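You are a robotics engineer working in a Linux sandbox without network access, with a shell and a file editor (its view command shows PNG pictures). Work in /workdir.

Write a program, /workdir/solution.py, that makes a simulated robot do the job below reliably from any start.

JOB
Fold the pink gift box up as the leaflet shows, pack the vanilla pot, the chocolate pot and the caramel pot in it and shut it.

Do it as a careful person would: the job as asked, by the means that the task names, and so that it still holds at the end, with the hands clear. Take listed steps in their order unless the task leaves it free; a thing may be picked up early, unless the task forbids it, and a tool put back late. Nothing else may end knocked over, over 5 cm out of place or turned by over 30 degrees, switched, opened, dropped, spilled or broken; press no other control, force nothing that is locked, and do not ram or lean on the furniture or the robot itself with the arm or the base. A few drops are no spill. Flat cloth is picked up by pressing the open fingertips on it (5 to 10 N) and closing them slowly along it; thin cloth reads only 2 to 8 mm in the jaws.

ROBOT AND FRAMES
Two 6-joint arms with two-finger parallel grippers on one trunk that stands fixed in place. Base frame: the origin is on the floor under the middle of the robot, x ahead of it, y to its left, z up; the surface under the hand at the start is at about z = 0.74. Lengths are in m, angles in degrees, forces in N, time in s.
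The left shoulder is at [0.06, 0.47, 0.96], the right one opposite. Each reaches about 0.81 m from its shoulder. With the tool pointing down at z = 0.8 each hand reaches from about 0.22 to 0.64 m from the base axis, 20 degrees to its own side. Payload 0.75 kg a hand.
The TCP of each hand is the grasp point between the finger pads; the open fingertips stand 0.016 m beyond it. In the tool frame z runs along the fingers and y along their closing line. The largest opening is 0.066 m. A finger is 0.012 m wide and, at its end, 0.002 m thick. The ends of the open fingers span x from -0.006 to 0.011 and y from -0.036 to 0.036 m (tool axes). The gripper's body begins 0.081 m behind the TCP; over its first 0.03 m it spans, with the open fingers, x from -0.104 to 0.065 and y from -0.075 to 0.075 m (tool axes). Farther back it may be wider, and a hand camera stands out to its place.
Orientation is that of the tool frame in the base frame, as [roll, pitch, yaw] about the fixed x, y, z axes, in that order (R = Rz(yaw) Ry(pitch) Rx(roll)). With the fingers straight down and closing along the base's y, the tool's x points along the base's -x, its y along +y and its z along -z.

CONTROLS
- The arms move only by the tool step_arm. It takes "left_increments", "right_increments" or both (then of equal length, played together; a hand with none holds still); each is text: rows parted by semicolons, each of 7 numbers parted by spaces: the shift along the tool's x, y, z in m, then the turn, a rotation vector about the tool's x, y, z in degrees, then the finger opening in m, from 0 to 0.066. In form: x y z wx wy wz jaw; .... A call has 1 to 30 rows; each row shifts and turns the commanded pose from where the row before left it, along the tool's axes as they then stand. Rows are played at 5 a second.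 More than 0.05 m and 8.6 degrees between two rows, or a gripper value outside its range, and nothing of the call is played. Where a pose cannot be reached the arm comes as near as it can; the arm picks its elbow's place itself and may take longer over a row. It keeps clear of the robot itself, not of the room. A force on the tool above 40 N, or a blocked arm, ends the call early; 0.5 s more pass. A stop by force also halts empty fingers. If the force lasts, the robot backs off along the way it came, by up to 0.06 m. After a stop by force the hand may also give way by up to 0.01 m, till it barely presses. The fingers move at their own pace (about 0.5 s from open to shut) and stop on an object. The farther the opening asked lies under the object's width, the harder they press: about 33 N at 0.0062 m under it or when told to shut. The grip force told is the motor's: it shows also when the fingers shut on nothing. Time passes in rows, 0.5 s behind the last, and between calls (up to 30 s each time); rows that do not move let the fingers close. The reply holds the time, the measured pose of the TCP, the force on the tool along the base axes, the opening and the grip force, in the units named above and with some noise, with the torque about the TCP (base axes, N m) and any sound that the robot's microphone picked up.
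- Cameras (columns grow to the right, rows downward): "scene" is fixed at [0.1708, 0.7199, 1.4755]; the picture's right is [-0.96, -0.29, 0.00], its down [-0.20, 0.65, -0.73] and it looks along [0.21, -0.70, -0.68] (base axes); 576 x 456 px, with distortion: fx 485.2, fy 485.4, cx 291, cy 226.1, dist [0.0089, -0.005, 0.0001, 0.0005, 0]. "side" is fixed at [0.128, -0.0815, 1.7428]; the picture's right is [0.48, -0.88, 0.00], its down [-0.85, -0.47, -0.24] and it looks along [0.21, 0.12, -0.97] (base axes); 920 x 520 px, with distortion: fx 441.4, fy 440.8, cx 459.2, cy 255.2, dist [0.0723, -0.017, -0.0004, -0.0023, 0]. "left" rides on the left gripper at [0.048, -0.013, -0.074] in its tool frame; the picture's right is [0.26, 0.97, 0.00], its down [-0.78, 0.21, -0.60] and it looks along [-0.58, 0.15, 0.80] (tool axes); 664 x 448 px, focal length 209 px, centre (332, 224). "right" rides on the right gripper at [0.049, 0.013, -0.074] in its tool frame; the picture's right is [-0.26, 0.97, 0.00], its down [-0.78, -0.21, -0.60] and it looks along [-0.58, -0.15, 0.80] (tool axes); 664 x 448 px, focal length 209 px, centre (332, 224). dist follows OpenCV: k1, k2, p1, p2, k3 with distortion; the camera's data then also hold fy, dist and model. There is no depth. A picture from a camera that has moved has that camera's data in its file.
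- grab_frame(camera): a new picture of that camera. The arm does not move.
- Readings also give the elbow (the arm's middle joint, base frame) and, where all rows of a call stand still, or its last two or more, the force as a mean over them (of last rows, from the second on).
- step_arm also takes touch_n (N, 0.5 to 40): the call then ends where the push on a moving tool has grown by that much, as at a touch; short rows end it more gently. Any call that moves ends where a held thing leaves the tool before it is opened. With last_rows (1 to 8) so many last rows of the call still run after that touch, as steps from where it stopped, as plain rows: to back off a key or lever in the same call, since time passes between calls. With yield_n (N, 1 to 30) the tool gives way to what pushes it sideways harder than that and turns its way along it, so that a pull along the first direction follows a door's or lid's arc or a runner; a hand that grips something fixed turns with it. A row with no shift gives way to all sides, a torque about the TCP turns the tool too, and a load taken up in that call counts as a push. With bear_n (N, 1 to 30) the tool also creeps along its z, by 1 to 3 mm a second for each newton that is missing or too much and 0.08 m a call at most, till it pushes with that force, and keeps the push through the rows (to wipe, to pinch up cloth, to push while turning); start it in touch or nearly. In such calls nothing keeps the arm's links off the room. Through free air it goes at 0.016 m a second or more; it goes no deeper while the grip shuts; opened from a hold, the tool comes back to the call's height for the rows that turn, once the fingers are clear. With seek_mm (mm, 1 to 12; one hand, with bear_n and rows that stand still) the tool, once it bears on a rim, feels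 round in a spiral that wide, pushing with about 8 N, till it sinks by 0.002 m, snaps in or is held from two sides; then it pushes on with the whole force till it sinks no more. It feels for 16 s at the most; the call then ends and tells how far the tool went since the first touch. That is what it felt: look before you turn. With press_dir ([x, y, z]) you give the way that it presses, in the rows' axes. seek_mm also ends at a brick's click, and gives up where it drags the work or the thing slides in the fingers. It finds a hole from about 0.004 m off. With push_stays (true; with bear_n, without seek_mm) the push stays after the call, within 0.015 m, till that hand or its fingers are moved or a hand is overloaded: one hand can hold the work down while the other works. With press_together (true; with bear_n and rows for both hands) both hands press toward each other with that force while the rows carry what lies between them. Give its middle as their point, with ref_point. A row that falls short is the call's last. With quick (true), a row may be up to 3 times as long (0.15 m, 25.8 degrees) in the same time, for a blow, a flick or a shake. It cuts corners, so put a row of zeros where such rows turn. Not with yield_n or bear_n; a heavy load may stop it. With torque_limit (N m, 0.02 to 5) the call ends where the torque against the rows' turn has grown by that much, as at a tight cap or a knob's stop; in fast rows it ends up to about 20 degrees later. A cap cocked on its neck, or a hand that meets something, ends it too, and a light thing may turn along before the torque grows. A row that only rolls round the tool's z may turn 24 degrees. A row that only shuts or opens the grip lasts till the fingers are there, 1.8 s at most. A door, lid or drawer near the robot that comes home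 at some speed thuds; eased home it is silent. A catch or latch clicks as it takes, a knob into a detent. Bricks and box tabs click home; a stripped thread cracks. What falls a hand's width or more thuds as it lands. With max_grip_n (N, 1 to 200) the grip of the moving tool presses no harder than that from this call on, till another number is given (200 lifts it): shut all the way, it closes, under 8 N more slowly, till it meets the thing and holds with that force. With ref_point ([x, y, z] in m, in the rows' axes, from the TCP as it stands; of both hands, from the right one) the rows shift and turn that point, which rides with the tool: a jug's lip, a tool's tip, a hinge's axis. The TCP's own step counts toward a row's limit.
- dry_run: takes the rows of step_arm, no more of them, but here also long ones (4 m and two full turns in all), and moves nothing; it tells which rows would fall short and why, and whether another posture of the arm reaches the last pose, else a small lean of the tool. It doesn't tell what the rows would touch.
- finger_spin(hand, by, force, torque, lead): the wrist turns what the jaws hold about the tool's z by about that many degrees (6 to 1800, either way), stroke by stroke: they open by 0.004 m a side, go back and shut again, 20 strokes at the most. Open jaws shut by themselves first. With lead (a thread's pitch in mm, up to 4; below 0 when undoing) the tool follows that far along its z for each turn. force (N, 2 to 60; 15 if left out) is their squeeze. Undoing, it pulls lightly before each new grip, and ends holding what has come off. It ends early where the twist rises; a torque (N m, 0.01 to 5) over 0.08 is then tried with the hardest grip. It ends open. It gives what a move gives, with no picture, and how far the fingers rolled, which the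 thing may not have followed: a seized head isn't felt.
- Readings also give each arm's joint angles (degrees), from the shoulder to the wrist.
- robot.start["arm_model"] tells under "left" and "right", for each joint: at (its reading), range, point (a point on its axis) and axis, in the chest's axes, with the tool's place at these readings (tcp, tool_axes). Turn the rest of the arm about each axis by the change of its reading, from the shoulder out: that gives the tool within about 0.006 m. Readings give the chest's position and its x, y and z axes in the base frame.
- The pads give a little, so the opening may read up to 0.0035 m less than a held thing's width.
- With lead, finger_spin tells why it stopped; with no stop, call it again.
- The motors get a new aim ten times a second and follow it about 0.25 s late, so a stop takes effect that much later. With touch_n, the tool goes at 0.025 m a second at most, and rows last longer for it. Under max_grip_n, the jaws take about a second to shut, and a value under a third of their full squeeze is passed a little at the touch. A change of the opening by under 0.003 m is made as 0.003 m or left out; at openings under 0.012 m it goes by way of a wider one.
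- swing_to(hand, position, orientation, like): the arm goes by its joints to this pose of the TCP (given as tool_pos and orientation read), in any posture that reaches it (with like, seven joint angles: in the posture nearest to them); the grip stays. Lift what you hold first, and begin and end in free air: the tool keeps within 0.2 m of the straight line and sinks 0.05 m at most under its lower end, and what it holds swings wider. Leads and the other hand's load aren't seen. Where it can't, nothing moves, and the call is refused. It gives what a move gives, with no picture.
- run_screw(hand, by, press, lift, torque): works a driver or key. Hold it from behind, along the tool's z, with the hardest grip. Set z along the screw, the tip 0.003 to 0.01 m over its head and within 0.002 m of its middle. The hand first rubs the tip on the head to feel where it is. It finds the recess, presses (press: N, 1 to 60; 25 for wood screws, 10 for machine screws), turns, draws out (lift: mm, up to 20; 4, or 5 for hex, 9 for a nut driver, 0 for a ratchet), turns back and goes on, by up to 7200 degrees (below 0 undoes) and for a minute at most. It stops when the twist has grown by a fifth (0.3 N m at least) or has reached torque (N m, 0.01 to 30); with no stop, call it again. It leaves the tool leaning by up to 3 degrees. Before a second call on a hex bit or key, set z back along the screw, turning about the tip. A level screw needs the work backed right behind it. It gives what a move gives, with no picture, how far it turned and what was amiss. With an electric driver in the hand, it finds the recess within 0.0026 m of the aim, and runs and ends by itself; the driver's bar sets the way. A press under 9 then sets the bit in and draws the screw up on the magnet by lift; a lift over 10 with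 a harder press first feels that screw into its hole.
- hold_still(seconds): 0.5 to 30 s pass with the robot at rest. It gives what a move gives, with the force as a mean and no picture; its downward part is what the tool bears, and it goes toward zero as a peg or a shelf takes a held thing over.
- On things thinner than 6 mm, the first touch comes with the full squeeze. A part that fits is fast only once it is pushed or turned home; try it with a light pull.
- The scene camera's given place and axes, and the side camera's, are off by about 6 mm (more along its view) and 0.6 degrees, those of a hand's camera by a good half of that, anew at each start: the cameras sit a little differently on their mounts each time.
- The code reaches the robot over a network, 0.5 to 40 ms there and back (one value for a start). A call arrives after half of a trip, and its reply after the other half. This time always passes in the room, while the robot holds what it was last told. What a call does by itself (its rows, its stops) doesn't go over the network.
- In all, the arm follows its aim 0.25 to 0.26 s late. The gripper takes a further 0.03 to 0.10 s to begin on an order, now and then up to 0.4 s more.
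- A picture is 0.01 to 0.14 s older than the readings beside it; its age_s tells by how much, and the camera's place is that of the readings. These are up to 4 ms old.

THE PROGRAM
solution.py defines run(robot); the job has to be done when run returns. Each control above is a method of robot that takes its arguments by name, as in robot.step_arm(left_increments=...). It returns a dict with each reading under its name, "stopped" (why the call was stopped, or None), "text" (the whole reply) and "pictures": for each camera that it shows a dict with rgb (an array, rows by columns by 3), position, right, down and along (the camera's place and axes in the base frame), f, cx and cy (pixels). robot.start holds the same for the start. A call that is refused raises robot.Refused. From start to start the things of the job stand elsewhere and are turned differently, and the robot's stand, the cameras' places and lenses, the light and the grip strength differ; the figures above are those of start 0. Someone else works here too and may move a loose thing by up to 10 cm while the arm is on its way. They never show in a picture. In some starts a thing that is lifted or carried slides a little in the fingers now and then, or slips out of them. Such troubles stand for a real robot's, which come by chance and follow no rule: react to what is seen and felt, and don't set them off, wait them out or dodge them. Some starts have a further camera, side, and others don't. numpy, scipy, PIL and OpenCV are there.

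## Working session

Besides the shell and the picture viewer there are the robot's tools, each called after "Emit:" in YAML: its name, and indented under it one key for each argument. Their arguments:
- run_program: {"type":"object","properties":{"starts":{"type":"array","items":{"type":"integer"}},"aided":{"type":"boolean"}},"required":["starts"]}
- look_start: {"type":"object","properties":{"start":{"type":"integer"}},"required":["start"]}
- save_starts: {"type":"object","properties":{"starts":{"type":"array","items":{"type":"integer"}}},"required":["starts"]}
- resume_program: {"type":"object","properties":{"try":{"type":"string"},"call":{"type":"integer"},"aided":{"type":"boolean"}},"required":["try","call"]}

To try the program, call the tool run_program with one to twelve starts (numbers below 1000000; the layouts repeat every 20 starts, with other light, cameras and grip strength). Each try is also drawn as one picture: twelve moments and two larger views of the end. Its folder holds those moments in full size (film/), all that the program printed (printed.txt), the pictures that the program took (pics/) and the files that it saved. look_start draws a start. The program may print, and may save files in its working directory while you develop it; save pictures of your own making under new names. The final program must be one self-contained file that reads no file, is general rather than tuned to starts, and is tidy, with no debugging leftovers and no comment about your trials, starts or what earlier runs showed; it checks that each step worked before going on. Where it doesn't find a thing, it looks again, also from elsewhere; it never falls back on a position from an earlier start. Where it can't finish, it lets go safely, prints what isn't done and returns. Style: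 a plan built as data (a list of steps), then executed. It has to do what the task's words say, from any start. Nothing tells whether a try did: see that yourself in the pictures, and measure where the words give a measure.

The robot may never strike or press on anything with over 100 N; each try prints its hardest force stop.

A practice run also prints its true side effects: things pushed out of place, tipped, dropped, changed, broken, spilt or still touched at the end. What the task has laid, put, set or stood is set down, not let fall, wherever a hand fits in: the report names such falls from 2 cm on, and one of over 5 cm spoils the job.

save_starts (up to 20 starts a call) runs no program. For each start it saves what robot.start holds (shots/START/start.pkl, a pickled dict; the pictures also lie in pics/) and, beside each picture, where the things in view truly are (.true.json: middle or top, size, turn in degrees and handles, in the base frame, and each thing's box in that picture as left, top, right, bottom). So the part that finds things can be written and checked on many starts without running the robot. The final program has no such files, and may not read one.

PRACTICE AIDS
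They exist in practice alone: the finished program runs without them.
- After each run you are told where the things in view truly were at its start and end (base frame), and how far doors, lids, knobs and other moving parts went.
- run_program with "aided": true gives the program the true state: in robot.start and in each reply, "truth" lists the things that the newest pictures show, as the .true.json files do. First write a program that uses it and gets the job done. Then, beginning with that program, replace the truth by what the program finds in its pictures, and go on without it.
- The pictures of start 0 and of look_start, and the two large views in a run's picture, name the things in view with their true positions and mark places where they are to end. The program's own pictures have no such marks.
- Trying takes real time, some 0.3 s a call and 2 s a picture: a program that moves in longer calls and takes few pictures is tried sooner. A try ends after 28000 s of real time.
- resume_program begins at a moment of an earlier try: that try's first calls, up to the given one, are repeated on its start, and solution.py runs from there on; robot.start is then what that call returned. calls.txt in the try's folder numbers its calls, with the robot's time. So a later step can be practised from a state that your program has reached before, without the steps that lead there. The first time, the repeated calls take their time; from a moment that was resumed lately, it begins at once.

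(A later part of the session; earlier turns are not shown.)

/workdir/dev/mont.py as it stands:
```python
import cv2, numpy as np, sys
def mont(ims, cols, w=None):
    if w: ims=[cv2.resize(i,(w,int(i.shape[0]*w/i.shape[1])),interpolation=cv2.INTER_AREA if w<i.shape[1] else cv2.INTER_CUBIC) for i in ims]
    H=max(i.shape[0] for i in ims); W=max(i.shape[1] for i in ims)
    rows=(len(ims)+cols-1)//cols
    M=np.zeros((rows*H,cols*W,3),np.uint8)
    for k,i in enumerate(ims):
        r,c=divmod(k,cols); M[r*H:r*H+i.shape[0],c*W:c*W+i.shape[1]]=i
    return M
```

```bash
cd /workdir && cat src/p7_pots.py src/p8_lid.py src/p9_plan.py
```

```text
from p6_ends import *


# ---------------------------------------------------------------- the pots

# Each pot's place along the box (mm), and how far the hand leans to reach it.
BERTHS = {"vanilla": (-59, 28), "chocolate": (0, 18), "caramel": (59, 8)}
ON_BOARD, ON_FLOOR = TABLE_Z + POT_HEIGHT + np.array([BOARD_HEIGHT, CARD])


def box_point(job, place):
    return job.aim_at(frame(place)).point


def in_box(job, place):
    return (np.abs(box_point(job, place)[:2]) < (105, 51)).all()


def caps_around(job, picture, middle, reach):
    """Pot caps on the board, on the table or in the box, best first."""
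    tracker, caps = job.tracker, []
    eye, poses = tracker.eye(picture)[:3, 3], tracker.poses()
    found = [cap for z in (ON_BOARD, ON_FLOOR) for cap in tracker.caps_in(picture, np.r_[middle[:2], z], reach, 0.55)]
    for cap in sorted(found, key=lambda cap: -cap.score - 0.15 * (cap.place[2] == ON_BOARD)):
        hidden = ray_hits(poses, eye, cap.place[None]).min() < 1
        afloat = cap.place[2] == ON_BOARD and in_box(job, cap.place)
        if not (hidden or afloat) and all(norm(cap.place - other.place) > 35 * MM for other in caps):
            caps.append(cap)
    return caps


def find_pots(job):
    """Find the three pots and tell them apart by their caps: vanilla is palest, chocolate darkest."""
    for shift in (None, (0, 0, 70), (-30, 70, 40), (60, 20, 70), (-60, 0, 100)):
        if shift:
            job.travel(RIGHT, job.parking(RIGHT).moved(*shift))
        caps = caps_around(job, job.look(RIGHT), np.array([0.4, -0.17]), 0.2)[:3]
        if len(caps) == 3:
            caps.sort(key=lambda cap: cap.colour[0] - cap.colour[1])
            job.tracker.pots = {name: cap.place for name, cap in zip(("chocolate", "caramel", "vanilla"), caps)}
            return
    raise Trouble("not all three pots are in sight")


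def sight_pots(job, name, reach=0.13):
    """Look around a pot. Each keeps a cap that is still at its place, and this one gets the nearest left.
    Gives the pots that were seen."""
    pots, seen = job.tracker.pots, set()
    places = [cap.place for cap in caps_around(job, job.look(RIGHT), pots[name], reach)]
    for within, names in ((20 * MM, BERTHS), (2 * reach, [name]), (120 * MM, BERTHS)):
        for pot in names:
            gaps = [norm(place - pots[pot]) for place in places]
            if pot not in seen and min(gaps, default=np.inf) < within:
                pots[pot] = places.pop(int(np.argmin(gaps)))
                seen.add(pot)
    return seen


def pot_aim(cap, axes):
    return Aim(cap - 9 * W + 8 * axes[:, 2], axes)


def best_grasp(job, name):
    """The grasp, turned about the pot's axis, that the arm reaches and that leaves most room for the fingers."""
    tracker, chain = job.tracker, job.chains[RIGHT]
    cap, axes = box_point(job, tracker.pots[name]), tool_axes(90, BERTHS[name][1])
    points = np.vstack([tracker.faces()] + [place + POT_SKIN for pot, place in tracker.pots.items() if pot != name])

    def cost(spin):
        tool = job.spot(pot_aim(cap, turn(np.radians(spin) * W) @ axes)).pose @ inv(TIP)
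        hover = frame(45 * MM * W) @ tool
        joints, miss = job.joints_for(RIGHT, hover @ TIP, chain.posture(hover))
        room = min(clearance(pose, 66 * MM, points) for pose in (tool, hover)) / MM
        return abs(spin) / 20 - min(room, 12) + 5 * miss / MM + max(20 - np.degrees(joints[4]), 0) / 2

    return pot_aim(cap, turn(np.radians(min(range(-90, 91, 15), key=cost)) * W) @ axes)


def hover_over(job, name):
    """Hover over a pot till two looks agree on its place; look from higher up if it isn't there."""
    pots, height = job.tracker.pots, 70
    for _ in range(8):
        job.travel(RIGHT, best_grasp(job, name).moved(w=height).opened(66))
        before = pots[name]
        if name not in sight_pots(job, name, 0.06 + height * MM):
            height = min(height + 50, 170)
        elif height == 40 and norm((pots[name] - before)[:2]) < 3 * MM:
            return
        else:
            height = 40
    raise Trouble(f"the {name} pot is not in sight")


def grip_pot(job, name):
    grasp = pot_aim(box_point(job, job.tracker.pots[name]), job.here(RIGHT).axes)
    job.engaged[RIGHT] = "pot"
    job.glide(RIGHT, grasp.moved(w=25))
    job.settle(RIGHT, grasp, step=10)
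    if job.gap_to(RIGHT, grasp) > 4:
        raise Trouble(f"the fingers don't get down beside the {name} pot")
    job.go(RIGHT, *[grasp.opened(jaw) for jaw in (58, 30, 30, 30, 30, 30)], max_grip_n=25)
    if not 44 < job.width(RIGHT) < 52:
        raise Trouble(f"the {name} pot is not between the fingers")
    return grasp


def carry_pot(job, name, way, cap):
    """Take a gripped pot along a way, see how far it has slid in the fingers, and lower it till it stands."""
    tracker, down = job.tracker, pot_aim(cap, way[-1].axes)
    job.go(RIGHT, job.here(RIGHT).moved(w=8), way[0], step=12)
    job.glide(RIGHT, *way[1:])
    tracker.pots[name] = held = apply(tracker.desk(), (job.here(RIGHT).point + cap - down.point) * MM)
    picture = job.look(RIGHT)
    if job.width(RIGHT) < 44:
        raise Slip(f"the {name} pot has left the fingers")
    found = [(seen.score, slid) for slid in range(0, 16, 3)
             for seen in tracker.caps_in(picture, held - slid * MM * W, 4 * MM, 0.4)]
    down = down.moved(w=max(max(found, default=(0, 0))[1] - 2, 0))
    job.settle(RIGHT, down.moved(w=52))
    job.feel_way(RIGHT, down.moved(w=32), step=8)
    job.glide(RIGHT, down.moved(w=10))
    job.go(RIGHT, down, down.moved(w=-2).pushing(3), step=3)
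    tracker.pots[name] = apply(tracker.desk(), cap * MM)
    here = job.here(RIGHT)
    job.go(RIGHT, *[here.opened(56)] * 4)
    job.go(RIGHT, here.moved(w=30), here.moved(w=85), step=12)
    job.engaged[RIGHT] = None


def move_pot(job, name):
    """Take a pot in over the right end wall to its place, clear of its neighbour; put it back if that fails."""
    pots, (u, lean) = job.tracker.pots, BERTHS[name]
    neighbours = [box_point(job, pots[pot])[0] for pot in job.packed if BERTHS[pot][0] < u]
    cap = np.array([min(max([u] + [other + 58 for other in neighbours]), u + 8), 1, (CARD + POT_HEIGHT) / MM])
    origin, above = box_point(job, pots[name]), pot_aim(cap, tool_axes(90, lean)).moved(w=70)
    entry = [] if in_box(job, pots[name]) else [above.moved(u=max(origin[0], 190) - cap[0])]
    grasp = grip_pot(job, name)
    way = [grasp.moved(w=above.point[2] - grasp.point[2]), *entry, above]
    try:
        carry_pot(job, name, way, cap)
    except Trouble:
        if job.width(RIGHT) < 44:
            pots[name] = np.r_[job.tip(RIGHT)[:2, 3], ON_BOARD]
        elif job.width(RIGHT) < 52:
            here = job.here(RIGHT)
            carry_pot(job, name, [here.moved(w=above.point[2] - here.point[2]), *entry, way[0]], origin)
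        raise


def in_berth(job, name):
    u, v, _ = box_point(job, job.tracker.pots[name])
    return abs(u - BERTHS[name][0]) < 12 and -11 < v < 27


def pack_pot(job, name):
    """Pack a pot. It and those before it must be seen standing in their places, out of the way of the lid's flaps."""
    wanted = list(BERTHS)[:list(BERTHS).index(name) + 1]
    job.park(LEFT)
    for pot in wanted:
        if pot not in job.packed:
            hover_over(job, pot)
            if not in_berth(job, pot):
                move_pot(job, pot)
            seen = sight_pots(job, pot)
            job.packed = {other for other in job.packed | ({pot} & seen) if in_berth(job, other)}
    if len(job.packed) < len(wanted):
        raise Trouble("a pot is not seen standing in its place")
from p7_pots import *


# ---------------------------------------------------------------- the lid

def lid_frame(angle):
    """The lid's hinge, the way along the lid from it, and its inner side."""
    return np.array([0, 51, 56.55]), W * cos(angle) - V * sin(angle), -W * sin(angle) - V * cos(angle)


def wing_frame(hand, lid, angle):
    """A point on a wing's hinge, the way out along the wing, and its outer side."""
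    foot, along, inner = lid_frame(lid)
    out = SIDE[hand] * U
    return foot + 97.5 * out + 67 * along, out * cos(angle) + inner * sin(angle), out * sin(angle) - inner * cos(angle)


def fold_wings(job):
    """Pinch both wings and fold first one, then the other well past square."""
    def aim(hand, lid, angle):
        point, out, _ = wing_frame(hand, lid, angle)
        return Aim(point + 29 * out, axes_from(cos(35) * lid_frame(lid)[1] + sin(35) * out, out), 0)

    def present(hand):
        return aim(hand, job.angle("lid"), job.angle(hand + " wing"))

    for hand in HANDS:
        job.approach(hand, present(hand).back(60).opened(66))
    job.engaged = dict.fromkeys(HANDS, "pinch")
    for length in (30, 0, 0):
        job.both({hand: [present(hand).back(length).opened(40)] for hand in HANDS}, free=True)
    job.pinch(HANDS, present)
    state = job.angle("lid"), job.angle("left wing"), job.angle("right wing")
    for goal in ((-17, 55, 55), (-12, 115, 55), (-12, 55, 55), (-12, 55, 115), (-17, 68, 68)):
        job.both({hand: [aim(hand, angles[0], angles[1 + i]) for angles in ramp(state, goal, 5)]
                  for i, hand in enumerate(HANDS)})
        state = goal
        if max(goal) > 90:
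            job.wait(6)
    job.both({hand: [aim(hand, -17, 68).opened(jaw).back(length) for jaw, length in ((10, 0), (30, 0), (30, 60), (66, 70))]
              for hand in HANDS})
    job.engaged = dict.fromkeys(HANDS)
    job.look(*HANDS, folds={"lid": -24, "left wing": 68, "right wing": 68})


def fold_tuck(job):
    """Pinch the tuck flap and fold it well past square, leaning the lid back to keep within the wrist's range."""
    def aim(lid, angle):
        foot, along, _ = lid_frame(lid)
        out = lid_frame(lid + angle)[1]
        return Aim(foot + 99.2 * along - 50 * U + 39 * out, axes_from(out - U, U), 0)

    job.park(RIGHT)
    job.approach(LEFT, aim(job.angle("lid"), job.angle("tuck")).back(60).opened(66))
    lid, start = job.angle("lid"), job.angle("tuck")
    job.engaged[LEFT] = "pinch"
    job.settle(LEFT, aim(lid, start).back(30).opened(40), aim(lid, start).opened(40))
    job.pinch([LEFT], lambda _: aim(lid, start))
    job.go(LEFT, *[aim(np.interp(angle, [0, 45, 112], [lid, lid - 10, -70]), angle) for angle in ramp(start, 112, 5)])
    job.wait(6)
    job.go(LEFT, *[aim(*both) for both in ramp((-70, 112), (-33, 65), 5)])
    job.withdraw(LEFT, 55)
    job.tracker.loosen(3 * MM)
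    job.inspect(LEFT, lid=-33, tuck=64)


def behind_lid(lid, twist):
    """The left hand with one fingertip behind the lid; with less twist the other one comes in on the wing."""
    foot, along, inner = lid_frame(lid)
    axes = tool_axes(90 - twist, -35, 6)
    return Aim(foot + 60 * along - 2.5 * inner - 82 * U - 21 * jaw_line(axes, V), axes, 42)


def enter_wings(job, end=50):
    """Swing the lid forward with both wings pressed in, till they are inside the end walls. The left hand stays."""
    def on_wing(lid, angle, gap=0):
        point, out, outer = wing_frame(RIGHT, lid, angle)
        return Aim(point + 34 * out + (3 + gap) * outer, tool_axes(0, 36, 8), 0)

    job.park(RIGHT)
    upright = behind_lid(0, 65)
    job.approach(LEFT, upright.moved(-50, 110, 45).opened(66))
    job.glide(LEFT, upright.moved(0, 110, -6))
    job.engaged[LEFT] = "lid"
    job.glide(LEFT, upright.moved(0, 30, -6), behind_lid(5, 65), step=8)
    job.tracker.expect("lid", max(job.angle("lid"), 0), 5)
    job.approach(RIGHT, on_wing(5, 68, 20).back(50).opened(66))
    job.engaged[RIGHT] = "push"
    job.glide(RIGHT, on_wing(5, 68, 10))
    state = 5, 65, 60
    for goal in ((8, 25, 100), (20, 25, 100), (35, 25, 100), (end, 42, 85)):
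        states = ramp(state, goal, 4)
        job.both({LEFT: [behind_lid(lid, twist) for lid, twist, _ in states],
                  RIGHT: [on_wing(lid, wing) for lid, _, wing in states]}, free=True)
        state = goal
    job.go(RIGHT, on_wing(end, 85, 20), on_wing(end, 85, 40).moved(w=70).opened(66))
    job.engaged[RIGHT] = None
    job.look(RIGHT, "scene", folds={"lid": end - 6, "left wing": 88, "right wing": 88})


def enter_tuck(job, end=72):
    """Squeeze lid and tuck flap together between the fingertips, and lower them till the flap is inside the front wall."""
    def aim(lid, angle):
        foot, along, inner = lid_frame(lid)
        _, out, under = lid_frame(lid + angle)
        corner = foot + 99.2 * along + 22 * U
        on_lid, on_flap = corner - 36 * along - 0.75 * inner, corner + np.interp(lid, [56, 72], [27, 22]) * out - 0.75 * under
        return Aim((on_lid + on_flap) / 2, axes_from(cos(10) * np.cross(U, unit(on_lid - on_flap)) + sin(10) * U, U),
                   norm(on_lid - on_flap))

    def by_lid_finger(lid, jaw):
        foot, along, inner = lid_frame(lid)
        axes = tool_axes(90, 10, np.interp(jaw, [46, 66], [-14, -7]))
        return Aim(foot + 22 * U + 63 * along - 0.75 * inner - jaw / 2 * jaw_line(axes, V), axes, jaw)

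    if job.engaged[LEFT] != "lid" and job.angle("lid") < 40:
        enter_wings(job)
    job.approach(RIGHT, aim(50, job.angle("tuck")).back(60).opened(66))
    start = job.angle("tuck")
    job.glide(RIGHT, aim(50, start).back(15).opened(66))
    job.engaged[RIGHT] = "lid"
    job.glide(RIGHT, aim(50, start).opened(66), aim(50, start))
    job.park(LEFT)
    state = 50, start
    for goal in ((50, 85), (50, 102), (50, 119), (56, 119), (64, 117), (end, 113), (end, 113)):
        job.feel_way(RIGHT, *[aim(*both) for both in ramp(state, goal, 4)])
        state = goal
    job.feel_way(RIGHT, by_lid_finger(end, 46), by_lid_finger(end, 56), by_lid_finger(end, 66))
    job.glide(RIGHT, *[by_lid_finger(lid, 66) for lid in ramp(end, 82, 3)])
    job.inspect(RIGHT, lid=78, tuck=99)


def press_lid(job):
    """Press the lid's front edge down flush with the walls."""
    def aim(lid):
        foot, along, inner = lid_frame(lid)
        return Aim(foot + 15 * U + 87 * along - 1.5 * inner, tool_axes(90, 10, -3), 0)

    if job.angle("lid") < 61:
        enter_tuck(job)
    start = min(job.angle("lid") - 6, 80)
    job.travel(RIGHT, aim(start).moved(w=35))
    job.engaged[RIGHT] = "push"
    job.feel_way(RIGHT, *[aim(lid) for lid in (start, *ramp(start, 86, 2))], step=6)
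    job.go(RIGHT, aim(88.5).pushing(1), aim(90).pushing(3), *[aim(90.6).pushing(5)] * 10, step=2)
    job.withdraw(RIGHT, 80)
    for hand in HANDS:
        job.park(hand)
    job.wait(SET_SECONDS)
    job.look(*HANDS, "scene", folds={"lid": 90, "tuck": 90})
from p8_lid import *


# ---------------------------------------------------------------- the plan

# least: the angles that these folds must be seen to keep before the step counts as done.
Step = namedtuple("Step", "text action arguments least tries", defaults=((), {}, 4))
FOLDING_ACTIONS = (pry, fold_front, raise_back, crease_back, fold_ear, stand_wall)

PLAN = [
    Step("find the blank", find_blank),
    Step("find the pots", find_pots),
    Step("slide the blank between the hands", drag_blank),
    Step("start the front wall", pry, ("front", (-40, -106.8), -V, 38, 12), {"front": 11}, 8),
    Step("raise the front wall", fold_front, (), {"front": 72}),
    Step("start the left wing", pry, ("left wing", (-146.8, 169), -U, 28, 6), {"left wing": 11}, 8),
    Step("start the left end", pry, ("left inner", (-221, 22), -U, 42, 6), {"left inner": 14}, 8),
    Step("start the right end", pry, ("right inner", (221, -22), U, 42, 6), {"right inner": 14}, 8),
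    Step("lift the back wall", raise_back, (), {"back": 30}),
    Step("raise the back wall", crease_back, (), {"back": 64}),
    *[Step(f"fold in the {hand} {wall} ear", fold_ear, (hand, wall), {f"{hand} {wall} ear": 72})
      for hand in HANDS for wall in ("back", "front")],
    Step("stand the front wall upright", stand_wall, ("front",), {"front": 81}),
    Step("raise the right end wall", raise_end, (RIGHT,), {"right outer": 28}),
    Step("lock the right end wall", lock_end, (RIGHT,), {"right outer": 85}),
    Step("raise the left end wall", raise_end, (LEFT,), {"left outer": 28}),
    Step("lock the left end wall", lock_end, (LEFT,), {"left outer": 85}),
    Step("slide the box to the pots", slide_to_pots),
    *[Step(f"pack the {name} pot", pack_pot, (name,)) for name in BERTHS],
    Step("fold the lid's wings", fold_wings, (), {"left wing": 52, "right wing": 52}),
    Step("fold the tuck flap", fold_tuck, (), {"tuck": 48}),
    Step("put the wings inside the end walls", enter_wings, (), {"lid": 33, "left wing": 80, "right wing": 80}),
    Step("put the tuck flap inside the front wall", enter_tuck, (), {"lid": 61, "tuck": 88}),
    Step("press the lid shut", press_lid, (), {"lid": 87}),
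]


def let_go(job):
    """Take both hands off the box, whatever they were doing."""
    for hand in HANDS:
        for action in (job.withdraw, job.park):
            try:
                action(hand)
            except Trouble as trouble:
                print(f"  while letting go: {trouble}")


def carry_out(job, step):
    """Try a step till it is seen to have worked; False if it never is."""
    for _ in range(step.tries):
        try:
            if step.action in FOLDING_ACTIONS and off_place(job, FOLDING_PLACE, 22 * MM, 9):
                drag_blank(job)
            step.action(job, *step.arguments)
        except Trouble as trouble:
            print(f"  {step.text}: {trouble}")
            let_go(job)
            job.tracker.loosen(5 * MM)
            job.look(*HANDS, "scene", folds={name: job.angle(name) for name in {*step.least, *job.tracker.bent_folds()}})
            continue
        short = [name for name, least in step.least.items() if job.angle(name) < least]
        if not short:
            return True
        print(f"  {step.text}: not folded far enough: {', '.join(short)}")
    return False


def run(robot):
    job = Worker(robot)
    for number, step in enumerate(PLAN):
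        if not carry_out(job, step):
            let_go(job)
            print("Not done:", "; ".join(left.text for left in PLAN[number:]))
            return
        print("Done:", step.text)
```

```bash
cd /workdir && cat dev/lab.py dev/stub.py dev/sm.sh dev/st.sh dev/rp.py dev/sub.py dev/ov.py dev/show.py; ls runs | tail -20
```

```text
"""Debug harness: logs estimate against truth, marks step boundaries, resumes. The program itself never sees the truth."""
import sys,pickle,glob,time,traceback,os
sys.path.insert(0,'/workdir/src')
import p9_plan as P
from p9_plan import *
np.set_printoptions(suppress=True,linewidth=220,precision=1)
def tname(n): return n.replace('pink gift box ','').replace(' flap','').replace('wall top','top').replace('lid wing','wing').replace(' wall','')
def short(n): return {'front':'F','back':'B','lid':'L','tuck':'T'}.get(n) or ''.join(w[0] for w in n.split())
def overlay(tr,p):
    im=np.clip((p.rgb[...,::-1]/255.)**.8*255,0,255).astype(np.uint8).copy()
    if p.clear is None: p.clear=tr.clear_view(p)
    e=cv2.Canny((p.clear*255).astype(np.uint8),50,100)>0; im[e]=(0,160,255)
    point,pixel,across,panel,on=tr.rims_in_view(p)
    for q,o in zip(pixel,on): cv2.circle(im,tuple(int(round(a*16)) for a in q),12,(255,255,0) if o else (0,255,0),-1,cv2.LINE_AA,4)
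    return cv2.rotate(im,cv2.ROTATE_180) if p.camera in HANDS else im
class Spy:
    def __init__(s,robot): s.r=robot; s.start=robot.start; s.Refused=robot.Refused; s.n=0; s.th={}; s.shown={}; s.seen=[]; s.note(robot.start)
    def note(s,r):
        if 'truth' in r: s.seen=[]
        for t in r.get('truth',[]): n=tname(t['name']); s.th[n]=t; s.seen.append(n)
    def __getattr__(s,k):
        f=getattr(s.r,k)
        def g(**kw):
            try: r=f(**kw)
            except s.Refused as e: s.n+=1; say(s.n,'REFUSED',k,str(e)[:150]); raise
            s.n+=1; s.note(r)
            extra=[l for l in r['text'].split('\n') if not l.startswith(('clock','left','right','chest','stops so'))]
            if extra and k!='grab_frame': say(s.n,'TEXT',[e[:130] for e in extra])
            return r
        return g
    def news(s):
        out=[]; b=s.th.get('pink gift box')
        if b:
            v=np.r_[np.array(b['centre'])*1000,b['yaw'],b['tilt']]
            if np.abs(v-s.shown.get('box',0)).max()>1.5: s.shown['box']=v; out.append('box %d,%d,%d %d t%d'%tuple(v.round()))
        for n in sorted(s.th):
            t=s.th[n]
            if 'now' in t and abs(t['now']-s.shown.get(n,0))>1.5: s.shown[n]=t['now']; out.append('%s=%.0f'%(short(n),t['now']))
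            if n.endswith(' pot'):
                v=np.r_[np.array(t['centre'])*1000,t['tilt']]
                if np.abs(v-s.shown.get(n,0)).max()>2.5: s.shown[n]=v; out.append(n[:3]+' %d,%d,%d t%d'%tuple(v.round()))
        return ' '.join(out)
OUT=[None]
def say(*a): print(*a,file=OUT[0])
def caller():
    for f in traceback.extract_stack()[::-1]:
        if any(k in f.filename for k in('p5_','p6_','p7_','p8_','p9_')): return '%s:%d'%(f.name,f.lineno)
    return ''
class Lab(Worker):
    def play(s,paths,free=False,**kw):
        try: Worker.play(s,paths,free,**kw)
        finally:
            D=s.tracker.desk(); txt=[]
            for h in paths:
                a=s.arms[h]; g=inv(D)@s.tracker.tool(h,paths[h][-1][0])@TIP; t=inv(D)@s.tip(h); Q=np.degrees([p[0] for p in paths[h]])
                txt.append(h[0]+' %.0f,%.0f,%.0f'%tuple(g[:3,3]/MM)+' e%.1f,%.1f,%.1f'%tuple((t-g)[:3,3]/MM)+' j%.1f/%.0f'%(a.width/MM,a.grip)+(' F%.0f,%.0f,%.0f'%tuple(D[:3,:3].T@a.force) if a.push.any() else '')+(' q5=%.0f'%Q[:,4].min() if Q[:,4].min()<12 else '')+(' q3=%.0f'%Q[:,2].min() if Q[:,2].min()<27 else ''))
            say(s.robot.n,caller(),*txt,'|',s.robot.news())
    def straight_path(s,*a,**k):
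        path,miss=Worker.straight_path(s,*a,**k)
        if miss>.001: say('MISS %.1f'%(miss/MM),caller())
        return path,miss
    def picture(s,c):
        p=Worker.picture(s,c); p.n=s.robot.n; s.fresh.append(p); return p
    def look(s,*cams,folds=()):
        s.fresh=[]; pre=pickle.dumps(s.tracker); r=Worker.look(s,*cams,folds=folds); s.report(pre,folds); return r
    def report(s,pre=None,folds=None):
        tr=s.tracker; th=s.robot.th; txt=[]
        for p in s.fresh: cv2.imwrite('ov_%03d_%s.jpg'%(p.n,p.camera),overlay(tr,p)); txt.append('%s %d/%d'%(p.camera[0],p.matches[:,1].sum(),len(p.matches)))
        if pre: pickle.dump((pre,folds,[(p.camera,cv2.imencode('.png',p.rgb)[1],{k:getattr(p,k) for k in('joints','jaws','told','focal','centre','lens')}) for p in s.fresh],{n:th[n] for n in s.robot.seen}),open('look_%03d.pkl'%s.robot.n,'wb'))
        if 'pink gift box' in th:
            b=th['pink gift box']; txt.append('err %.0f,%.0f,%.1f'%(*((tr.x[:2]-b['centre'][:2])/MM),np.degrees(tr.x[5])-b['yaw']))
            txt+=['%s %.0f%s(%.0f)'%(short(n),tr.angle(n),'!!' if abs(tr.angle(n)-th[n]['now'])>7 else '',th[n]['now']) for n in INDEX if n in th and n!='floor' and (n in (folds or ()) or (n in s.robot.seen and abs(tr.angle(n)-th[n]['now'])>4))]
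        else: txt+=['box %.0f,%.0f,%.0f'%(*(tr.x[:2]/MM),np.degrees(tr.x[5]))]+['%s %.0f'%(short(n),tr.angle(n)) for n in folds or ()]
        say(s.robot.n,'look',caller(),*txt,'|',s.robot.news()); s.fresh=[]
def main(robot,resume=None,last=None,first=None,extra=None):
    OUT[0]=open('out.txt','w',buffering=1); spy=Spy(robot); states={}; Lab.fresh=[]; P.print=lambda *a:(say('>>',*a),print(*a))
    if resume:
        states=pickle.load(open(glob.glob(f'/workdir/runs/{resume[0]}*/states.pkl')[0],'rb')); st,th,k=pickle.loads(states[resume[1]])
        job=Lab.__new__(Lab); job.__dict__.update(st); job.tracker.__dict__.setdefault('loose',BROAD.copy()); job.packed=set(job.packed); job.robot=spy; job.reply=robot.start; spy.n=resume[1]; spy.th={**th,**spy.th}; states={c:v for c,v in states.items() if c<=resume[1]}
    else: job=Lab(spy); k=0
    if first is not None: k=first
    if extra: return extra(job)
    for i in range(k,len(PLAN) if last is None else last+1):
        step=PLAN[i]; states[spy.n]=pickle.dumps(({a:v for a,v in job.__dict__.items() if a not in('robot','reply','fresh')},spy.th,i)); pickle.dump(states,open('states.pkl','wb'))
        say('== STEP',i,step.text,'@',spy.n,time.strftime('%M:%S'))
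        try: ok=carry_out(job,step)
        except Exception: say(traceback.format_exc()); return
        if job.fresh: job.report()
        if step.action in(find_pots,pack_pot): say('pots',*[n[:3]+' %.0f,%.0f,%.0f'%tuple((p-spy.th[n+' pot']['centre'])/MM-(0,0,21.5)) for n,p in job.tracker.pots.items() if n+' pot' in spy.th])
        if not ok: say('== FAILED',i,step.text); let_go(job); return
    states[spy.n]=pickle.dumps(({a:v for a,v in job.__dict__.items() if a not in('robot','reply','fresh')},spy.th,i+1)); pickle.dump(states,open('states.pkl','wb'))
    say('== END @',spy.n,time.strftime('%M:%S'))
import sys; sys.path.insert(0,'/workdir/dev')
import lab
def run(robot): lab.main(robot)
#!/bin/bash
# summary of a run: sm.sh 091
for d in /workdir/runs/$1_*; do echo "--- $(basename $d) $(tail -1 $d/out.txt | cut -c1-100)"; awk '/== STEP/{st=$3} /^>>/{print "  ["st"]",last,substr($0,6,125)} /!!/{s=$0; n=gsub(/[a-zA-Z]+ -?[0-9]+!!\(-?[0-9]+\)/,"<&>",s); o=""; while(match(s,/<[^>]*>/)){o=o substr(s,RSTART,RLENGTH); s=substr(s,RSTART+RLENGTH)}; if(o!=po) print "  ["st"]",$1,o; po=o} /Error/{print} /^[0-9]/{last=$1}' $d/out.txt | head -${2:-14}; done
#!/bin/bash
# st.sh 091 start step [step2]
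sed -n "/== STEP $3 /,/== STEP $((${4:-$3}+1)) /p" /workdir/runs/$1_start$2/out.txt | cut -c1-${W:-190} | sed 's/ | $//'
"""replay saved looks offline"""
import sys,pickle,glob,time,os
os.environ['OMP_NUM_THREADS']=os.environ['OPENBLAS_NUM_THREADS']='1'
sys.path.insert(0,'/workdir/dev')
from lab import *
def load(f):
    pre,folds,pics,th=pickle.load(open(f,'rb')); tr=pickle.loads(pre); out=[]
    for cam,png,d in pics:
        t=d['told']; p=Picture(cam,dict(rgb=cv2.imdecode(png,1),right=t[:3,0],down=t[:3,1],along=t[:3,2],position=t[:3,3],f=d['focal'][0],fy=d['focal'][1],cx=d['centre'][0]+.5,cy=d['centre'][1]+.5,dist=d['lens']),d['joints'],d['jaws']); out.append(p)
    return tr,folds,out,th
def line(tr,th,folds):
    txt=[]
    if 'pink gift box' in th: b=th['pink gift box']; txt.append('err %.0f,%.0f,%.1f'%(*((tr.x[:2]-b['centre'][:2])/MM),np.degrees(tr.x[5])-b['yaw']))
    txt+=['%s %.0f%s(%.0f)'%(short(n),tr.angle(n),'!!' if abs(tr.angle(n)-th[n]['now'])>7 else '',th[n]['now']) for n in INDEX if n in th and n!='floor' and (n in (folds or ()) or abs(tr.angle(n)-th[n]['now'])>4)]
    txt+=['%s %.0f(?)'%(short(n),tr.angle(n)) for n in folds or () if n not in th]
    return ' '.join(txt)
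def sub(f,a,b,n=1):
    f='/workdir/src/'+{'1':'p1_model','2':'p2_vision','3':'p3_arm','4':'p4_worker','5':'p5_skills','6':'p6_ends','7':'p7_pots','8':'p8_lid','9':'p9_plan'}[str(f)]+'.py' if len(str(f))==1 else f
    s=open(f).read(); assert s.count(a)>=1,(f,a); assert n!=1 or s.count(a)==1,('many',f,a); open(f,'w').write(s.replace(a,b))
import sys,glob,cv2,os
sys.path.insert(0,'/workdir/dev')
from mont import mont
# ov.py run cols width call...
run=glob.glob('/workdir/runs/'+sys.argv[1]+'*')[0]; ims=[]
for n in sys.argv[4:]:
    for f in sorted(glob.glob(run+'/ov_%03d_*.jpg'%int(n))):
        i=cv2.imread(f); cv2.putText(i,os.path.basename(f)[3:-4],(5,20),0,.6,(0,255,0),2); ims.append(i)
cv2.imwrite('/workdir/dev/t.png',mont(ims,int(sys.argv[2]),int(sys.argv[3])))
import sys,cv2,pickle
from mont import mont
ims=[]
for a in sys.argv[3:]:
    r,n=a.split('/'); pre,folds,pics,th=pickle.load(open(f'/workdir/runs/{r}/look_{n}.pkl','rb'))
    for cam,png,d in pics[:1]:
        i=cv2.imdecode(png,1)[...,::-1].copy()
        if cam in('left','right'): i=cv2.rotate(i,cv2.ROTATE_180)
        cv2.putText(i,a,(5,20),0,.6,(0,255,0),2); ims.append(i)
cv2.imwrite('t.png',mont(ims,int(sys.argv[1]),int(sys.argv[2])))
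094_start16
094_start17
094_start18
094_start19
094_start8
094_start9
095_start20
095_start21
096_start22
096_start23
096_start24
096_start25
096_start26
096_start27
096_start28
096_start29
096_start30
096_start31
096_start32
096_start33
```

```bash
cd /workdir && dev/sm.sh 096 30; W=230 dev/st.sh 096 33 25 27
```

```text
--- 096_start22 == FAILED 21 pack the chocolate pot
  [3] 31 start the front wall: stopped in row 1 (left hand): the force on the tool passed its limit at 40 N (the readings are from aft
  [21] 347 pack the chocolate pot: stopped in row 6 (right hand): the held thing left the tool; the commanded pose is now the measured o
  [21] 368 pack the chocolate pot: the chocolate pot is not in sight
  [21] 388 pack the chocolate pot: the chocolate pot is not in sight
  [21] 408 pack the chocolate pot: the chocolate pot is not in sight
--- 096_start23 == END @ 471 23:57
  [20] 337 pack the vanilla pot: something is in the right hand's way
--- 096_start24 == END @ 423 22:04
  [14] 195 <lfe 95!!(86)>
--- 096_start25 == END @ 429 22:07
  [5] 64 start the left wing: not folded far enough: left wing
  [14] 201 <lfe 97!!(88)>
--- 096_start26 == END @ 467 24:01
  [5] 76 start the left wing: not folded far enough: left wing
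  [15] 231 <lbe 93!!(84)>
  [26] 435 put the tuck flap inside the front wall: something is in the right hand's way
  [26] 440 <T 88!!(103)><rw 103!!(88)>
  [26] 444 <T 89!!(103)><rw 103!!(88)>
  [26] 458 <L 77!!(88)><T 102!!(92)><rw 103!!(89)>
  [27] 467 <rw 103!!(89)>
--- 096_start27 == END @ 492 24:56
  [3] 38 start the front wall: not folded far enough: front
  [5] 78 start the left wing: not folded far enough: left wing
  [7] 121 start the right end: not folded far enough: right inner
--- 096_start28 == END @ 526 26:51
  [3] 36 start the front wall: not folded far enough: front
  [18] 316 lock the left end wall: the tab has not clicked
  [18] 323 <lt 38!!(30)>
  [20] 389 pack the vanilla pot: something is in the right hand's way
  [26] 517 <T 89!!(98)>
--- 096_start29 == FAILED 23 fold the lid's wings
  [16] 292 lock the right end wall: the tab has not clicked
  [16] 299 <L -39!!(-71)><rt 41!!(31)><ri 65!!(75)>
  [16] 301 <L -40!!(-71)><rt 41!!(31)><ri 66!!(75)>
  [20] 412 <L 17!!(-68)>
  [21] 446 <L 8!!(-68)>
  [21] 456 <L 6!!(-60)>
  [21] 456 pack the chocolate pot: a pot is not seen standing in its place
  [21] 460 <lw 83!!(13)>
  [21] 466 <L 6!!(-60)><lw 83!!(13)>
  [21] 473 <L 6!!(-60)><lw 84!!(13)>
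  [21] 477 <L 6!!(-60)>
  [22] 485 <L 6!!(-60)><lw 84!!(13)>
  [22] 498 <L 6!!(-60)>
  [22] 508 pack the caramel pot: a pot is not seen standing in its place
  [22] 512 <lw 86!!(13)>
  [22] 516 <L 6!!(-60)><lw 86!!(13)>
  [22] 522 <L 6!!(-68)><lw 87!!(13)>
  [22] 529 <L 6!!(-68)>
  [23] 545 <L 7!!(-68)>
  [23] 549 <lw 96!!(13)>
  [23] 553 fold the lid's wings: the left hand missed the card
  [23] 560 <lw 87!!(13)>
  [23] 564 <L 8!!(-68)><lw 86!!(13)>
  [23] 568 <lw 87!!(13)>
  [23] 572 fold the lid's wings: the left hand missed the card
  [23] 579 <L -2!!(-68)><lw 87!!(13)><rw 7!!(-1)>
  [23] 583 <L -3!!(-68)><lw 89!!(13)>
  [23] 587 <lw 89!!(13)><rw 45!!(-1)>
  [23] 591 fold the lid's wings: the left hand missed the card
  [23] 602 <L -3!!(-68)><lw 90!!(13)>
--- 096_start30 == END @ 477 26:05
  [3] 47 start the front wall: not folded far enough: front
  [3] 60 start the front wall: not folded far enough: front
  [9] 163 <L -32!!(-39)>
  [26] 445 put the tuck flap inside the front wall: something is in the right hand's way
  [26] 450 <T 75!!(105)>
--- 096_start31 == END @ 485 23:16
  [3] 48 start the front wall: not folded far enough: front
  [5] 87 start the left wing: not folded far enough: left wing
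  [26] 460 <L 92!!(80)><T 87!!(98)>
  [26] 460 put the tuck flap inside the front wall: not folded far enough: tuck
  [26] 462 <L 91!!(80)><T 87!!(98)>
--- 096_start32 == END @ 472 22:56
  [3] 38 start the front wall: not folded far enough: front
  [26] 424 put the tuck flap inside the front wall: something is in the right hand's way
  [26] 429 <T 53!!(103)><rw 102!!(88)>
  [26] 447 <T 86!!(94)><rw 102!!(89)>
  [26] 447 put the tuck flap inside the front wall: not folded far enough: tuck
  [26] 463 <rw 102!!(89)>
--- 096_start33 512 let_go:43 r 214,-30,181 e-1.6,-0.3,0.1 j65.5/0 | 
  [3] 38 start the front wall: not folded far enough: front
  [26] 456 put the tuck flap inside the front wall: something is in the right hand's way
  [26] 461 <T 52!!(104)>
  [26] 479 <L 95!!(86)><T 81!!(93)>
  [26] 479 put the tuck flap inside the front wall: not folded far enough: tuck
  [26] 495 <L 95!!(86)><T 82!!(93)>
  [26] 495 put the tuck flap inside the front wall: not folded far enough: tuck
  [26] 511 <L 98!!(86)><T 79!!(93)>
  [26] 511 put the tuck flap inside the front wall: not folded far enough: tuck
== STEP 25 put the wings inside the end walls @ 428 21:49
429 enter_wings:82 l -148,154,152 e0.8,-0.3,-2.4 j65.9/0
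430 look enter_wings:82 l 47/52 err 1,-0,-0.4
431 enter_wings:83 l -98,154,101 e4.2,-2.3,-1.2 j42.0/0
432 enter_wings:85 l -98,39,107 e-2.2,3.8,0.3 j42.0/0 | B=91 lt=94 L=-0
433 enter_wings:87 r 161,29,161 e-1.7,1.4,0.7 j65.9/0
434 look enter_wings:87 r 193/219 err 1,0,0.1
435 enter_wings:89 r 122,19,121 e1.3,-0.2,0.8 j0.0/22
436 enter_wings:93 l -90,26,113 e-1.3,1.7,-0.1 j42.2/1 r 95,8,118 e2.0,2.2,0.0 j0.0/22 | box 344,63,741 -93 t0 lw=96 L=2 rw=95
437 enter_wings:93 l -90,14,111 e-1.0,1.5,1.2 j42.2/0 r 95,-4,108 e0.6,-0.1,-0.6 j0.0/22 | rw=97
438 enter_wings:93 l -90,-1,104 e0.2,0.7,0.7 j42.2/0 r 95,-15,92 e0.4,-0.7,-0.9 j0.0/22 | lw=99
439 enter_wings:93 l -94,-9,91 e2.3,-0.4,-1.1 j42.2/0 r 103,-22,74 e-0.8,0.3,-0.4 j0.0/22 | lw=88 rw=88 van 348,122,763 t0
440 enter_wings:96 r 143,-20,147 e-0.3,2.1,1.7 j65.9/0 | L=45
442 look enter_wings:98 r 149/151 s 56/59 err 0,0,-0.2 L 47(45) lw 89(88) rw 89(88)
== STEP 26 put the tuck flap inside the front wall @ 442 22:40
443 enter_tuck:118 r 32,-9,162 e-2.7,-1.7,2.3 j65.9/0 | L=47
444 look enter_tuck:118 r 105/110 err -0,-1,-0.1
445 enter_tuck:120 r 25,-20,119 e-2.7,-2.9,1.6 j65.9/0
446 enter_tuck:122 r 22,-24,105 e-2.1,1.2,2.8 j54.9/0
447 enter_tuck:123 l -132,1,144 e-0.0,1.3,-0.5 j58.1/0
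448 enter_tuck:123 l -325,-45,161 e-2.9,0.1,-2.3 j65.9/0 | T=64
449 enter_tuck:126 r 22,-21,100 e-3.0,-0.3,4.0 j49.0/0 | T=81
450 enter_tuck:126 r 22,-18,97 e-3.3,-2.6,5.9 j40.7/1 | T=93
451 enter_tuck:126 r 22,-14,96 e-3.0,-1.5,3.3 j32.5/1 | box 345,63,741 -91 t0 L=50 T=113
452 enter_tuck:126 r 22,-18,89 e-2.1,0.3,4.2 j31.9/3 | L=54 T=117
453 enter_tuck:126 r 22,-22,80 e-1.5,0.3,2.8 j33.1/3 | L=62 T=115
454 enter_tuck:126 r 22,-26,71 e-1.4,2.3,4.9 j34.2/3 | L=67
455 enter_tuck:126 r 22,-26,71 e-1.5,1.6,2.9 j34.4/2 | L=69 T=113
456 enter_tuck:128 r 22,-41,73 e1.3,9.8,1.3 j65.9/0 | T=104
>>   put the tuck flap inside the front wall: something is in the right hand's way
457 let_go:43 r 35,-41,142 e-1.0,-1.2,-5.0 j65.9/0
458 let_go:43 r 214,-25,181 e-0.4,-2.6,-3.6 j65.9/0
461 look carry_out:59 l 103/107 r 75/92 s 77/122 err 1,1,-0.4 L 71(68) T 52!!(104) lw 91(88) rw 89(88)
462 enter_tuck:118 r 32,-6,163 e-0.2,0.0,1.4 j65.9/0
465 look enter_tuck:118 r 74/134 l 104/106 s 67/111 err 0,0,-0.6 T 52!!(104)
466 enter_tuck:120 r 25,-20,121 e0.2,-1.0,-3.1 j65.9/0
467 enter_tuck:122 r 22,-24,107 e0.1,0.3,2.0 j57.0/0
468 enter_tuck:126 r 22,-21,100 e-1.3,0.4,-1.0 j48.1/0
469 enter_tuck:126 r 22,-18,97 e-1.0,1.4,1.0 j41.0/0
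470 enter_tuck:126 r 22,-14,96 e-1.1,0.7,1.2 j34.0/0
471 enter_tuck:126 r 22,-18,89 e-0.5,2.3,4.9 j33.8/0
472 enter_tuck:126 r 22,-22,80 e-1.5,3.1,3.7 j33.8/0 | L=76 T=101
473 enter_tuck:126 r 22,-26,71 e-2.8,1.9,5.3 j33.8/0 | L=81 T=97
474 enter_tuck:126 r 22,-26,71 e-2.0,-0.1,1.3 j33.8/0 | L=84 T=95
475 enter_tuck:128 r 22,-41,73 e-1.3,-2.0,-1.9 j65.7/0 | L=86 rt=95 T=93
476 enter_tuck:129 r 22,-44,62 e-0.7,-1.9,-0.8 j65.7/0
477 enter_tuck:130 r 33,-54,130 e-0.8,-2.6,-4.4 j65.7/0
479 look enter_tuck:130 r 137/151 s 92/96 err 1,0,-0.5 L 95!!(86) T 81!!(93)
>>   put the tuck flap inside the front wall: not folded far enough: tuck
480 enter_tuck:118 r 32,-15,159 e-0.5,2.7,0.2 j65.7/0
481 look enter_tuck:118 r 120/125 err -0,-0,-0.4 L 95!!(86) T 81!!(93)
482 enter_tuck:120 r 25,-20,115 e-3.9,-2.6,2.9 j65.7/0
483 enter_tuck:122 r 22,-21,100 e-4.7,0.6,4.4 j48.8/0
484 enter_tuck:126 r 22,-21,100 e-1.7,3.5,-0.0 j48.8/0
485 enter_tuck:126 r 22,-18,97 e-2.1,1.0,3.1 j42.8/0
486 enter_tuck:126 r 22,-14,96 e-1.8,1.0,3.0 j33.8/0
487 enter_tuck:126 r 22,-18,89 e-2.2,-1.1,1.9 j33.8/0
488 enter_tuck:126 r 22,-22,80 e-0.7,1.1,2.2 j33.8/0
489 enter_tuck:126 r 22,-26,71 e-1.1,0.0,2.3 j33.8/0
490 enter_tuck:126 r 22,-26,71 e0.2,0.6,-0.5 j33.8/0
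491 enter_tuck:128 r 22,-41,73 e-1.1,1.0,2.3 j65.7/0
492 enter_tuck:129 r 22,-44,62 e0.1,1.0,1.9 j65.7/0
493 enter_tuck:130 r 34,-51,132 e-1.0,-0.4,-0.6 j65.7/0
495 look enter_tuck:130 r 138/154 s 95/99 err 1,0,-0.5 L 95!!(86) T 82!!(93)
>>   put the tuck flap inside the front wall: not folded far enough: tuck
496 enter_tuck:118 r 32,-15,159 e-1.1,2.9,0.3 j65.7/0
497 look enter_tuck:118 r 122/128 err -0,0,-0.3 L 95!!(86) T 82!!(93)
498 enter_tuck:120 r 25,-20,115 e-3.2,-1.7,2.8 j65.7/0
499 enter_tuck:122 r 22,-21,100 e-3.1,1.1,4.1 j48.8/0
500 enter_tuck:126 r 22,-21,100 e-1.3,2.0,0.6 j48.8/0
501 enter_tuck:126 r 22,-18,97 e-1.6,1.6,2.8 j42.8/0
502 enter_tuck:126 r 22,-14,96 e-1.4,1.2,3.5 j35.5/0
503 enter_tuck:126 r 22,-18,89 e-2.5,-0.7,1.3 j35.5/0
504 enter_tuck:126 r 22,-22,80 e-2.2,1.7,2.3 j35.5/0
505 enter_tuck:126 r 22,-26,71 e-1.9,1.3,3.5 j35.5/0
506 enter_tuck:126 r 22,-26,71 e-1.3,0.8,3.0 j35.5/0
507 enter_tuck:128 r 22,-41,73 e-2.7,1.5,1.8 j65.5/0
508 enter_tuck:129 r 22,-44,62 e-1.0,1.1,2.9 j65.5/0
509 enter_tuck:130 r 33,-51,133 e-4.3,-0.5,3.3 j65.5/0
511 look enter_tuck:130 r 134/145 s 100/104 err 1,0,-0.5 L 98!!(86) T 79!!(93)
>>   put the tuck flap inside the front wall: not folded far enough: tuck
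== FAILED 26 put the tuck flap inside the front wall
512 let_go:43 r 214,-30,181 e-1.6,-0.3,0.1 j65.5/0
```

```bash
cd /workdir && for s in 26 30 32; do echo "#### $s"; W=200 dev/st.sh 096 $s 26 | sed -n '8,22p'; done; for s in 22 23 24 25 27 28 31; do echo "#### $s"; W=200 dev/st.sh 096 $s 26 | grep -E "enter_tuck:12[689]|look enter_tuck:130" | tail -5; done
```

```text
#### 26
428 enter_tuck:126 r 22,-21,100 e-1.9,-0.5,4.0 j49.0/0 | T=80
429 enter_tuck:126 r 22,-18,97 e-2.0,-1.4,2.1 j41.6/0 | T=98
430 enter_tuck:126 r 22,-14,96 e-1.9,-2.8,0.4 j34.6/1 | L=50 T=114
431 enter_tuck:126 r 22,-18,89 e-1.8,-2.3,1.1 j34.6/1 | L=56
432 enter_tuck:126 r 22,-22,80 e-1.6,-0.5,2.6 j34.2/2 | L=61
433 enter_tuck:126 r 22,-26,71 e-1.4,-2.0,-1.1 j34.6/2 | L=72 T=111
434 enter_tuck:126 r 22,-26,71 e-1.4,-2.3,-1.4 j34.6/2
435 enter_tuck:128 r 22,-41,73 e4.0,7.4,-2.1 j65.9/0 | T=103
>>   put the tuck flap inside the front wall: something is in the right hand's way
436 let_go:43 r 37,-43,139 e1.8,1.2,-2.5 j65.9/0
437 let_go:43 r 220,-13,180 e0.5,0.2,-2.8 j65.9/0 | lt=87
440 look carry_out:59 l 77/78 r 109/145 s 164/175 err -5,3,0.5 L 74(71) T 88!!(103) lt 92(87) lw 91(88) rw 103!!(88)
441 enter_tuck:118 r 32,-17,158 e0.8,1.1,-1.1 j65.9/0
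444 look enter_tuck:118 r 99/168 l 79/79 s 109/110 err -6,2,0.3 L 75(71) T 89!!(103) rw 103!!(88)
445 enter_tuck:120 r 25,-19,114 e1.9,0.3,0.0 j65.9/0
#### 30
438 enter_tuck:126 r 22,-21,100 e0.6,-3.1,1.3 j47.4/0 | T=85
439 enter_tuck:126 r 22,-18,97 e-0.0,-3.7,-0.4 j41.9/1 | L=50 T=101
440 enter_tuck:126 r 22,-14,96 e-0.0,-3.7,0.4 j34.7/1 | T=117
441 enter_tuck:126 r 22,-18,89 e0.4,-0.5,1.4 j34.1/1 | box 349,65,741 -94 t0 L=53 T=121
442 enter_tuck:126 r 22,-22,80 e0.7,2.3,1.3 j32.8/3 | L=59 T=127
443 enter_tuck:126 r 22,-26,71 e1.2,2.1,-0.6 j33.9/3 | box 347,65,741 -95 t0 L=69 T=129
444 enter_tuck:126 r 22,-26,71 e1.2,2.1,-0.2 j33.9/3
445 enter_tuck:128 r 22,-41,73 e2.9,8.5,-0.2 j65.9/1 | L=65 T=105
>>   put the tuck flap inside the front wall: something is in the right hand's way
446 let_go:43 r 37,-42,141 e-0.2,-4.2,-3.1 j65.6/0
447 let_go:43 r 216,-25,180 e-2.3,-2.1,-1.7 j65.6/0
450 look carry_out:59 l 85/92 r 93/143 s 168/184 err -3,-1,-0.2 L 67(65) T 75!!(105) lw 89(88) rw 92(88)
451 enter_tuck:118 r 32,-13,160 e0.6,-4.1,-1.1 j65.6/0
454 look enter_tuck:118 r 84/158 l 87/93 s 130/139 err -3,-1,-0.1 T 75!!(105)
455 enter_tuck:120 r 25,-20,116 e1.7,-0.7,-2.1 j65.6/0
#### 32
417 enter_tuck:126 r 22,-21,100 e-2.7,-2.3,4.2 j49.0/0 | L=46 T=81
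418 enter_tuck:126 r 22,-18,97 e-2.9,-4.3,2.5 j41.0/1 | L=50 T=95
419 enter_tuck:126 r 22,-14,96 e-2.3,-4.3,1.5 j33.1/0 | T=113
420 enter_tuck:126 r 22,-18,89 e-1.9,-2.7,1.3 j33.1/2 | box 332,71,741 -90 t0 L=57
421 enter_tuck:126 r 22,-22,80 e-1.7,-1.8,2.1 j33.1/2 | L=63
422 enter_tuck:126 r 22,-26,71 e-1.4,-1.8,-1.1 j33.4/3 | car 335,13,763 t0 lw=88 L=74 rw=88 T=107
423 enter_tuck:126 r 22,-26,71 e-1.4,-1.8,-1.4 j33.4/3
424 enter_tuck:128 r 22,-41,73 e3.9,9.8,-1.0 j66.1/0 | L=70 T=103
>>   put the tuck flap inside the front wall: something is in the right hand's way
425 let_go:43 r 37,-41,140 e1.6,2.3,-4.5 j66.1/0
426 let_go:43 r 221,-18,180 e2.1,-0.9,-5.4 j66.1/0
429 look carry_out:59 l 102/108 r 83/97 s 0/0 err 1,0,-0.4 L 72(70) T 53!!(103) lw 90(88) rw 102!!(88)
430 enter_tuck:118 r 32,-6,163 e0.7,1.5,-0.3 j66.1/0
433 look enter_tuck:118 r 83/137 l 104/108 s 0/0 err 1,-0,-0.4 T 53!!(103) rw 102!!(88)
434 enter_tuck:120 r 25,-20,120 e0.3,0.4,-0.1 j66.1/0
#### 22
#### 23
456 enter_tuck:126 r 22,-26,71 e-0.2,0.8,1.5 j34.0/2 | L=70 T=112
457 enter_tuck:126 r 22,-26,71 e-0.1,-0.1,-0.8 j34.2/3 | L=72
458 enter_tuck:128 r 22,-41,73 e2.5,5.6,-0.7 j66.0/0 | T=103
459 enter_tuck:129 r 22,-44,62 e2.6,4.9,-0.1 j66.0/0 | L=81 T=98
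462 look enter_tuck:130 r 146/180 s 27/27 err 1,0,-0.4 L 87(82) T 101(97)
#### 24
408 enter_tuck:126 r 22,-26,71 e-1.9,-2.5,-0.7 j34.9/3 | L=73 T=107
409 enter_tuck:126 r 22,-26,71 e-1.3,-2.5,-1.1 j35.3/3
410 enter_tuck:128 r 22,-41,73 e1.7,5.9,-1.3 j66.1/0 | box 347,64,741 -92 t0 T=102
411 enter_tuck:129 r 22,-44,62 e1.8,5.5,1.5 j66.1/0 | L=79 T=99
414 look enter_tuck:130 r 148/176 s 0/0 err -3,3,0.5 L 82(80) T 100(98) lt 92(88)
#### 25
414 enter_tuck:126 r 22,-26,71 e-0.9,-0.3,2.0 j34.1/2 | L=69 T=112
415 enter_tuck:126 r 22,-26,71 e-1.0,-1.1,-0.4 j34.3/3 | L=71
416 enter_tuck:128 r 22,-41,73 e3.4,7.2,-1.6 j65.7/0 | T=103
417 enter_tuck:129 r 22,-44,62 e3.5,7.3,1.4 j65.8/1 | L=78 T=100
420 look enter_tuck:130 r 138/162 s 85/95 err 1,-4,-0.6 L 83(80) T 99(98)
#### 27
477 enter_tuck:126 r 22,-26,71 e-2.4,0.4,3.8 j34.2/2 | car 329,9,763 t0 L=69 T=106
478 enter_tuck:126 r 22,-26,71 e-2.1,-0.8,0.1 j34.3/2 | L=72 T=104
479 enter_tuck:128 r 22,-41,73 e2.7,5.9,-1.8 j66.0/0 | T=102
480 enter_tuck:129 r 22,-44,62 e4.1,5.1,0.8 j66.0/0 | L=79 T=99
483 look enter_tuck:130 r 138/168 s 9/9 err 6,-1,0.0 L 83(80) T 100(98)
#### 28
511 enter_tuck:126 r 22,-26,71 e0.1,3.5,3.3 j33.5/1 | L=70 T=103
512 enter_tuck:126 r 22,-26,71 e0.4,2.3,0.7 j33.2/0 | L=72
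513 enter_tuck:128 r 22,-41,73 e1.9,2.5,-1.4 j65.9/0
514 enter_tuck:129 r 22,-44,62 e1.4,3.8,2.2 j65.9/0 | L=79 T=99
517 look enter_tuck:130 r 144/153 s 137/141 err 4,-1,0.3 L 85(80) T 89!!(98)
#### 31
470 enter_tuck:126 r 22,-26,71 e-0.5,1.1,1.4 j33.8/0 | L=83 T=96
471 enter_tuck:126 r 22,-26,71 e-0.5,1.2,1.3 j33.8/0
472 enter_tuck:128 r 22,-41,73 e1.8,0.3,-3.1 j65.9/0
473 enter_tuck:129 r 22,-44,62 e-0.5,0.6,1.2 j65.9/0
476 look enter_tuck:130 r 138/153 s 83/86 err -5,2,0.5 L 88(85) T 98(95)
```

```bash
cd /workdir && python3 dev/ov.py 096_start33 3 640 459 460 461 478 479 481
```

```text
(no output)
```

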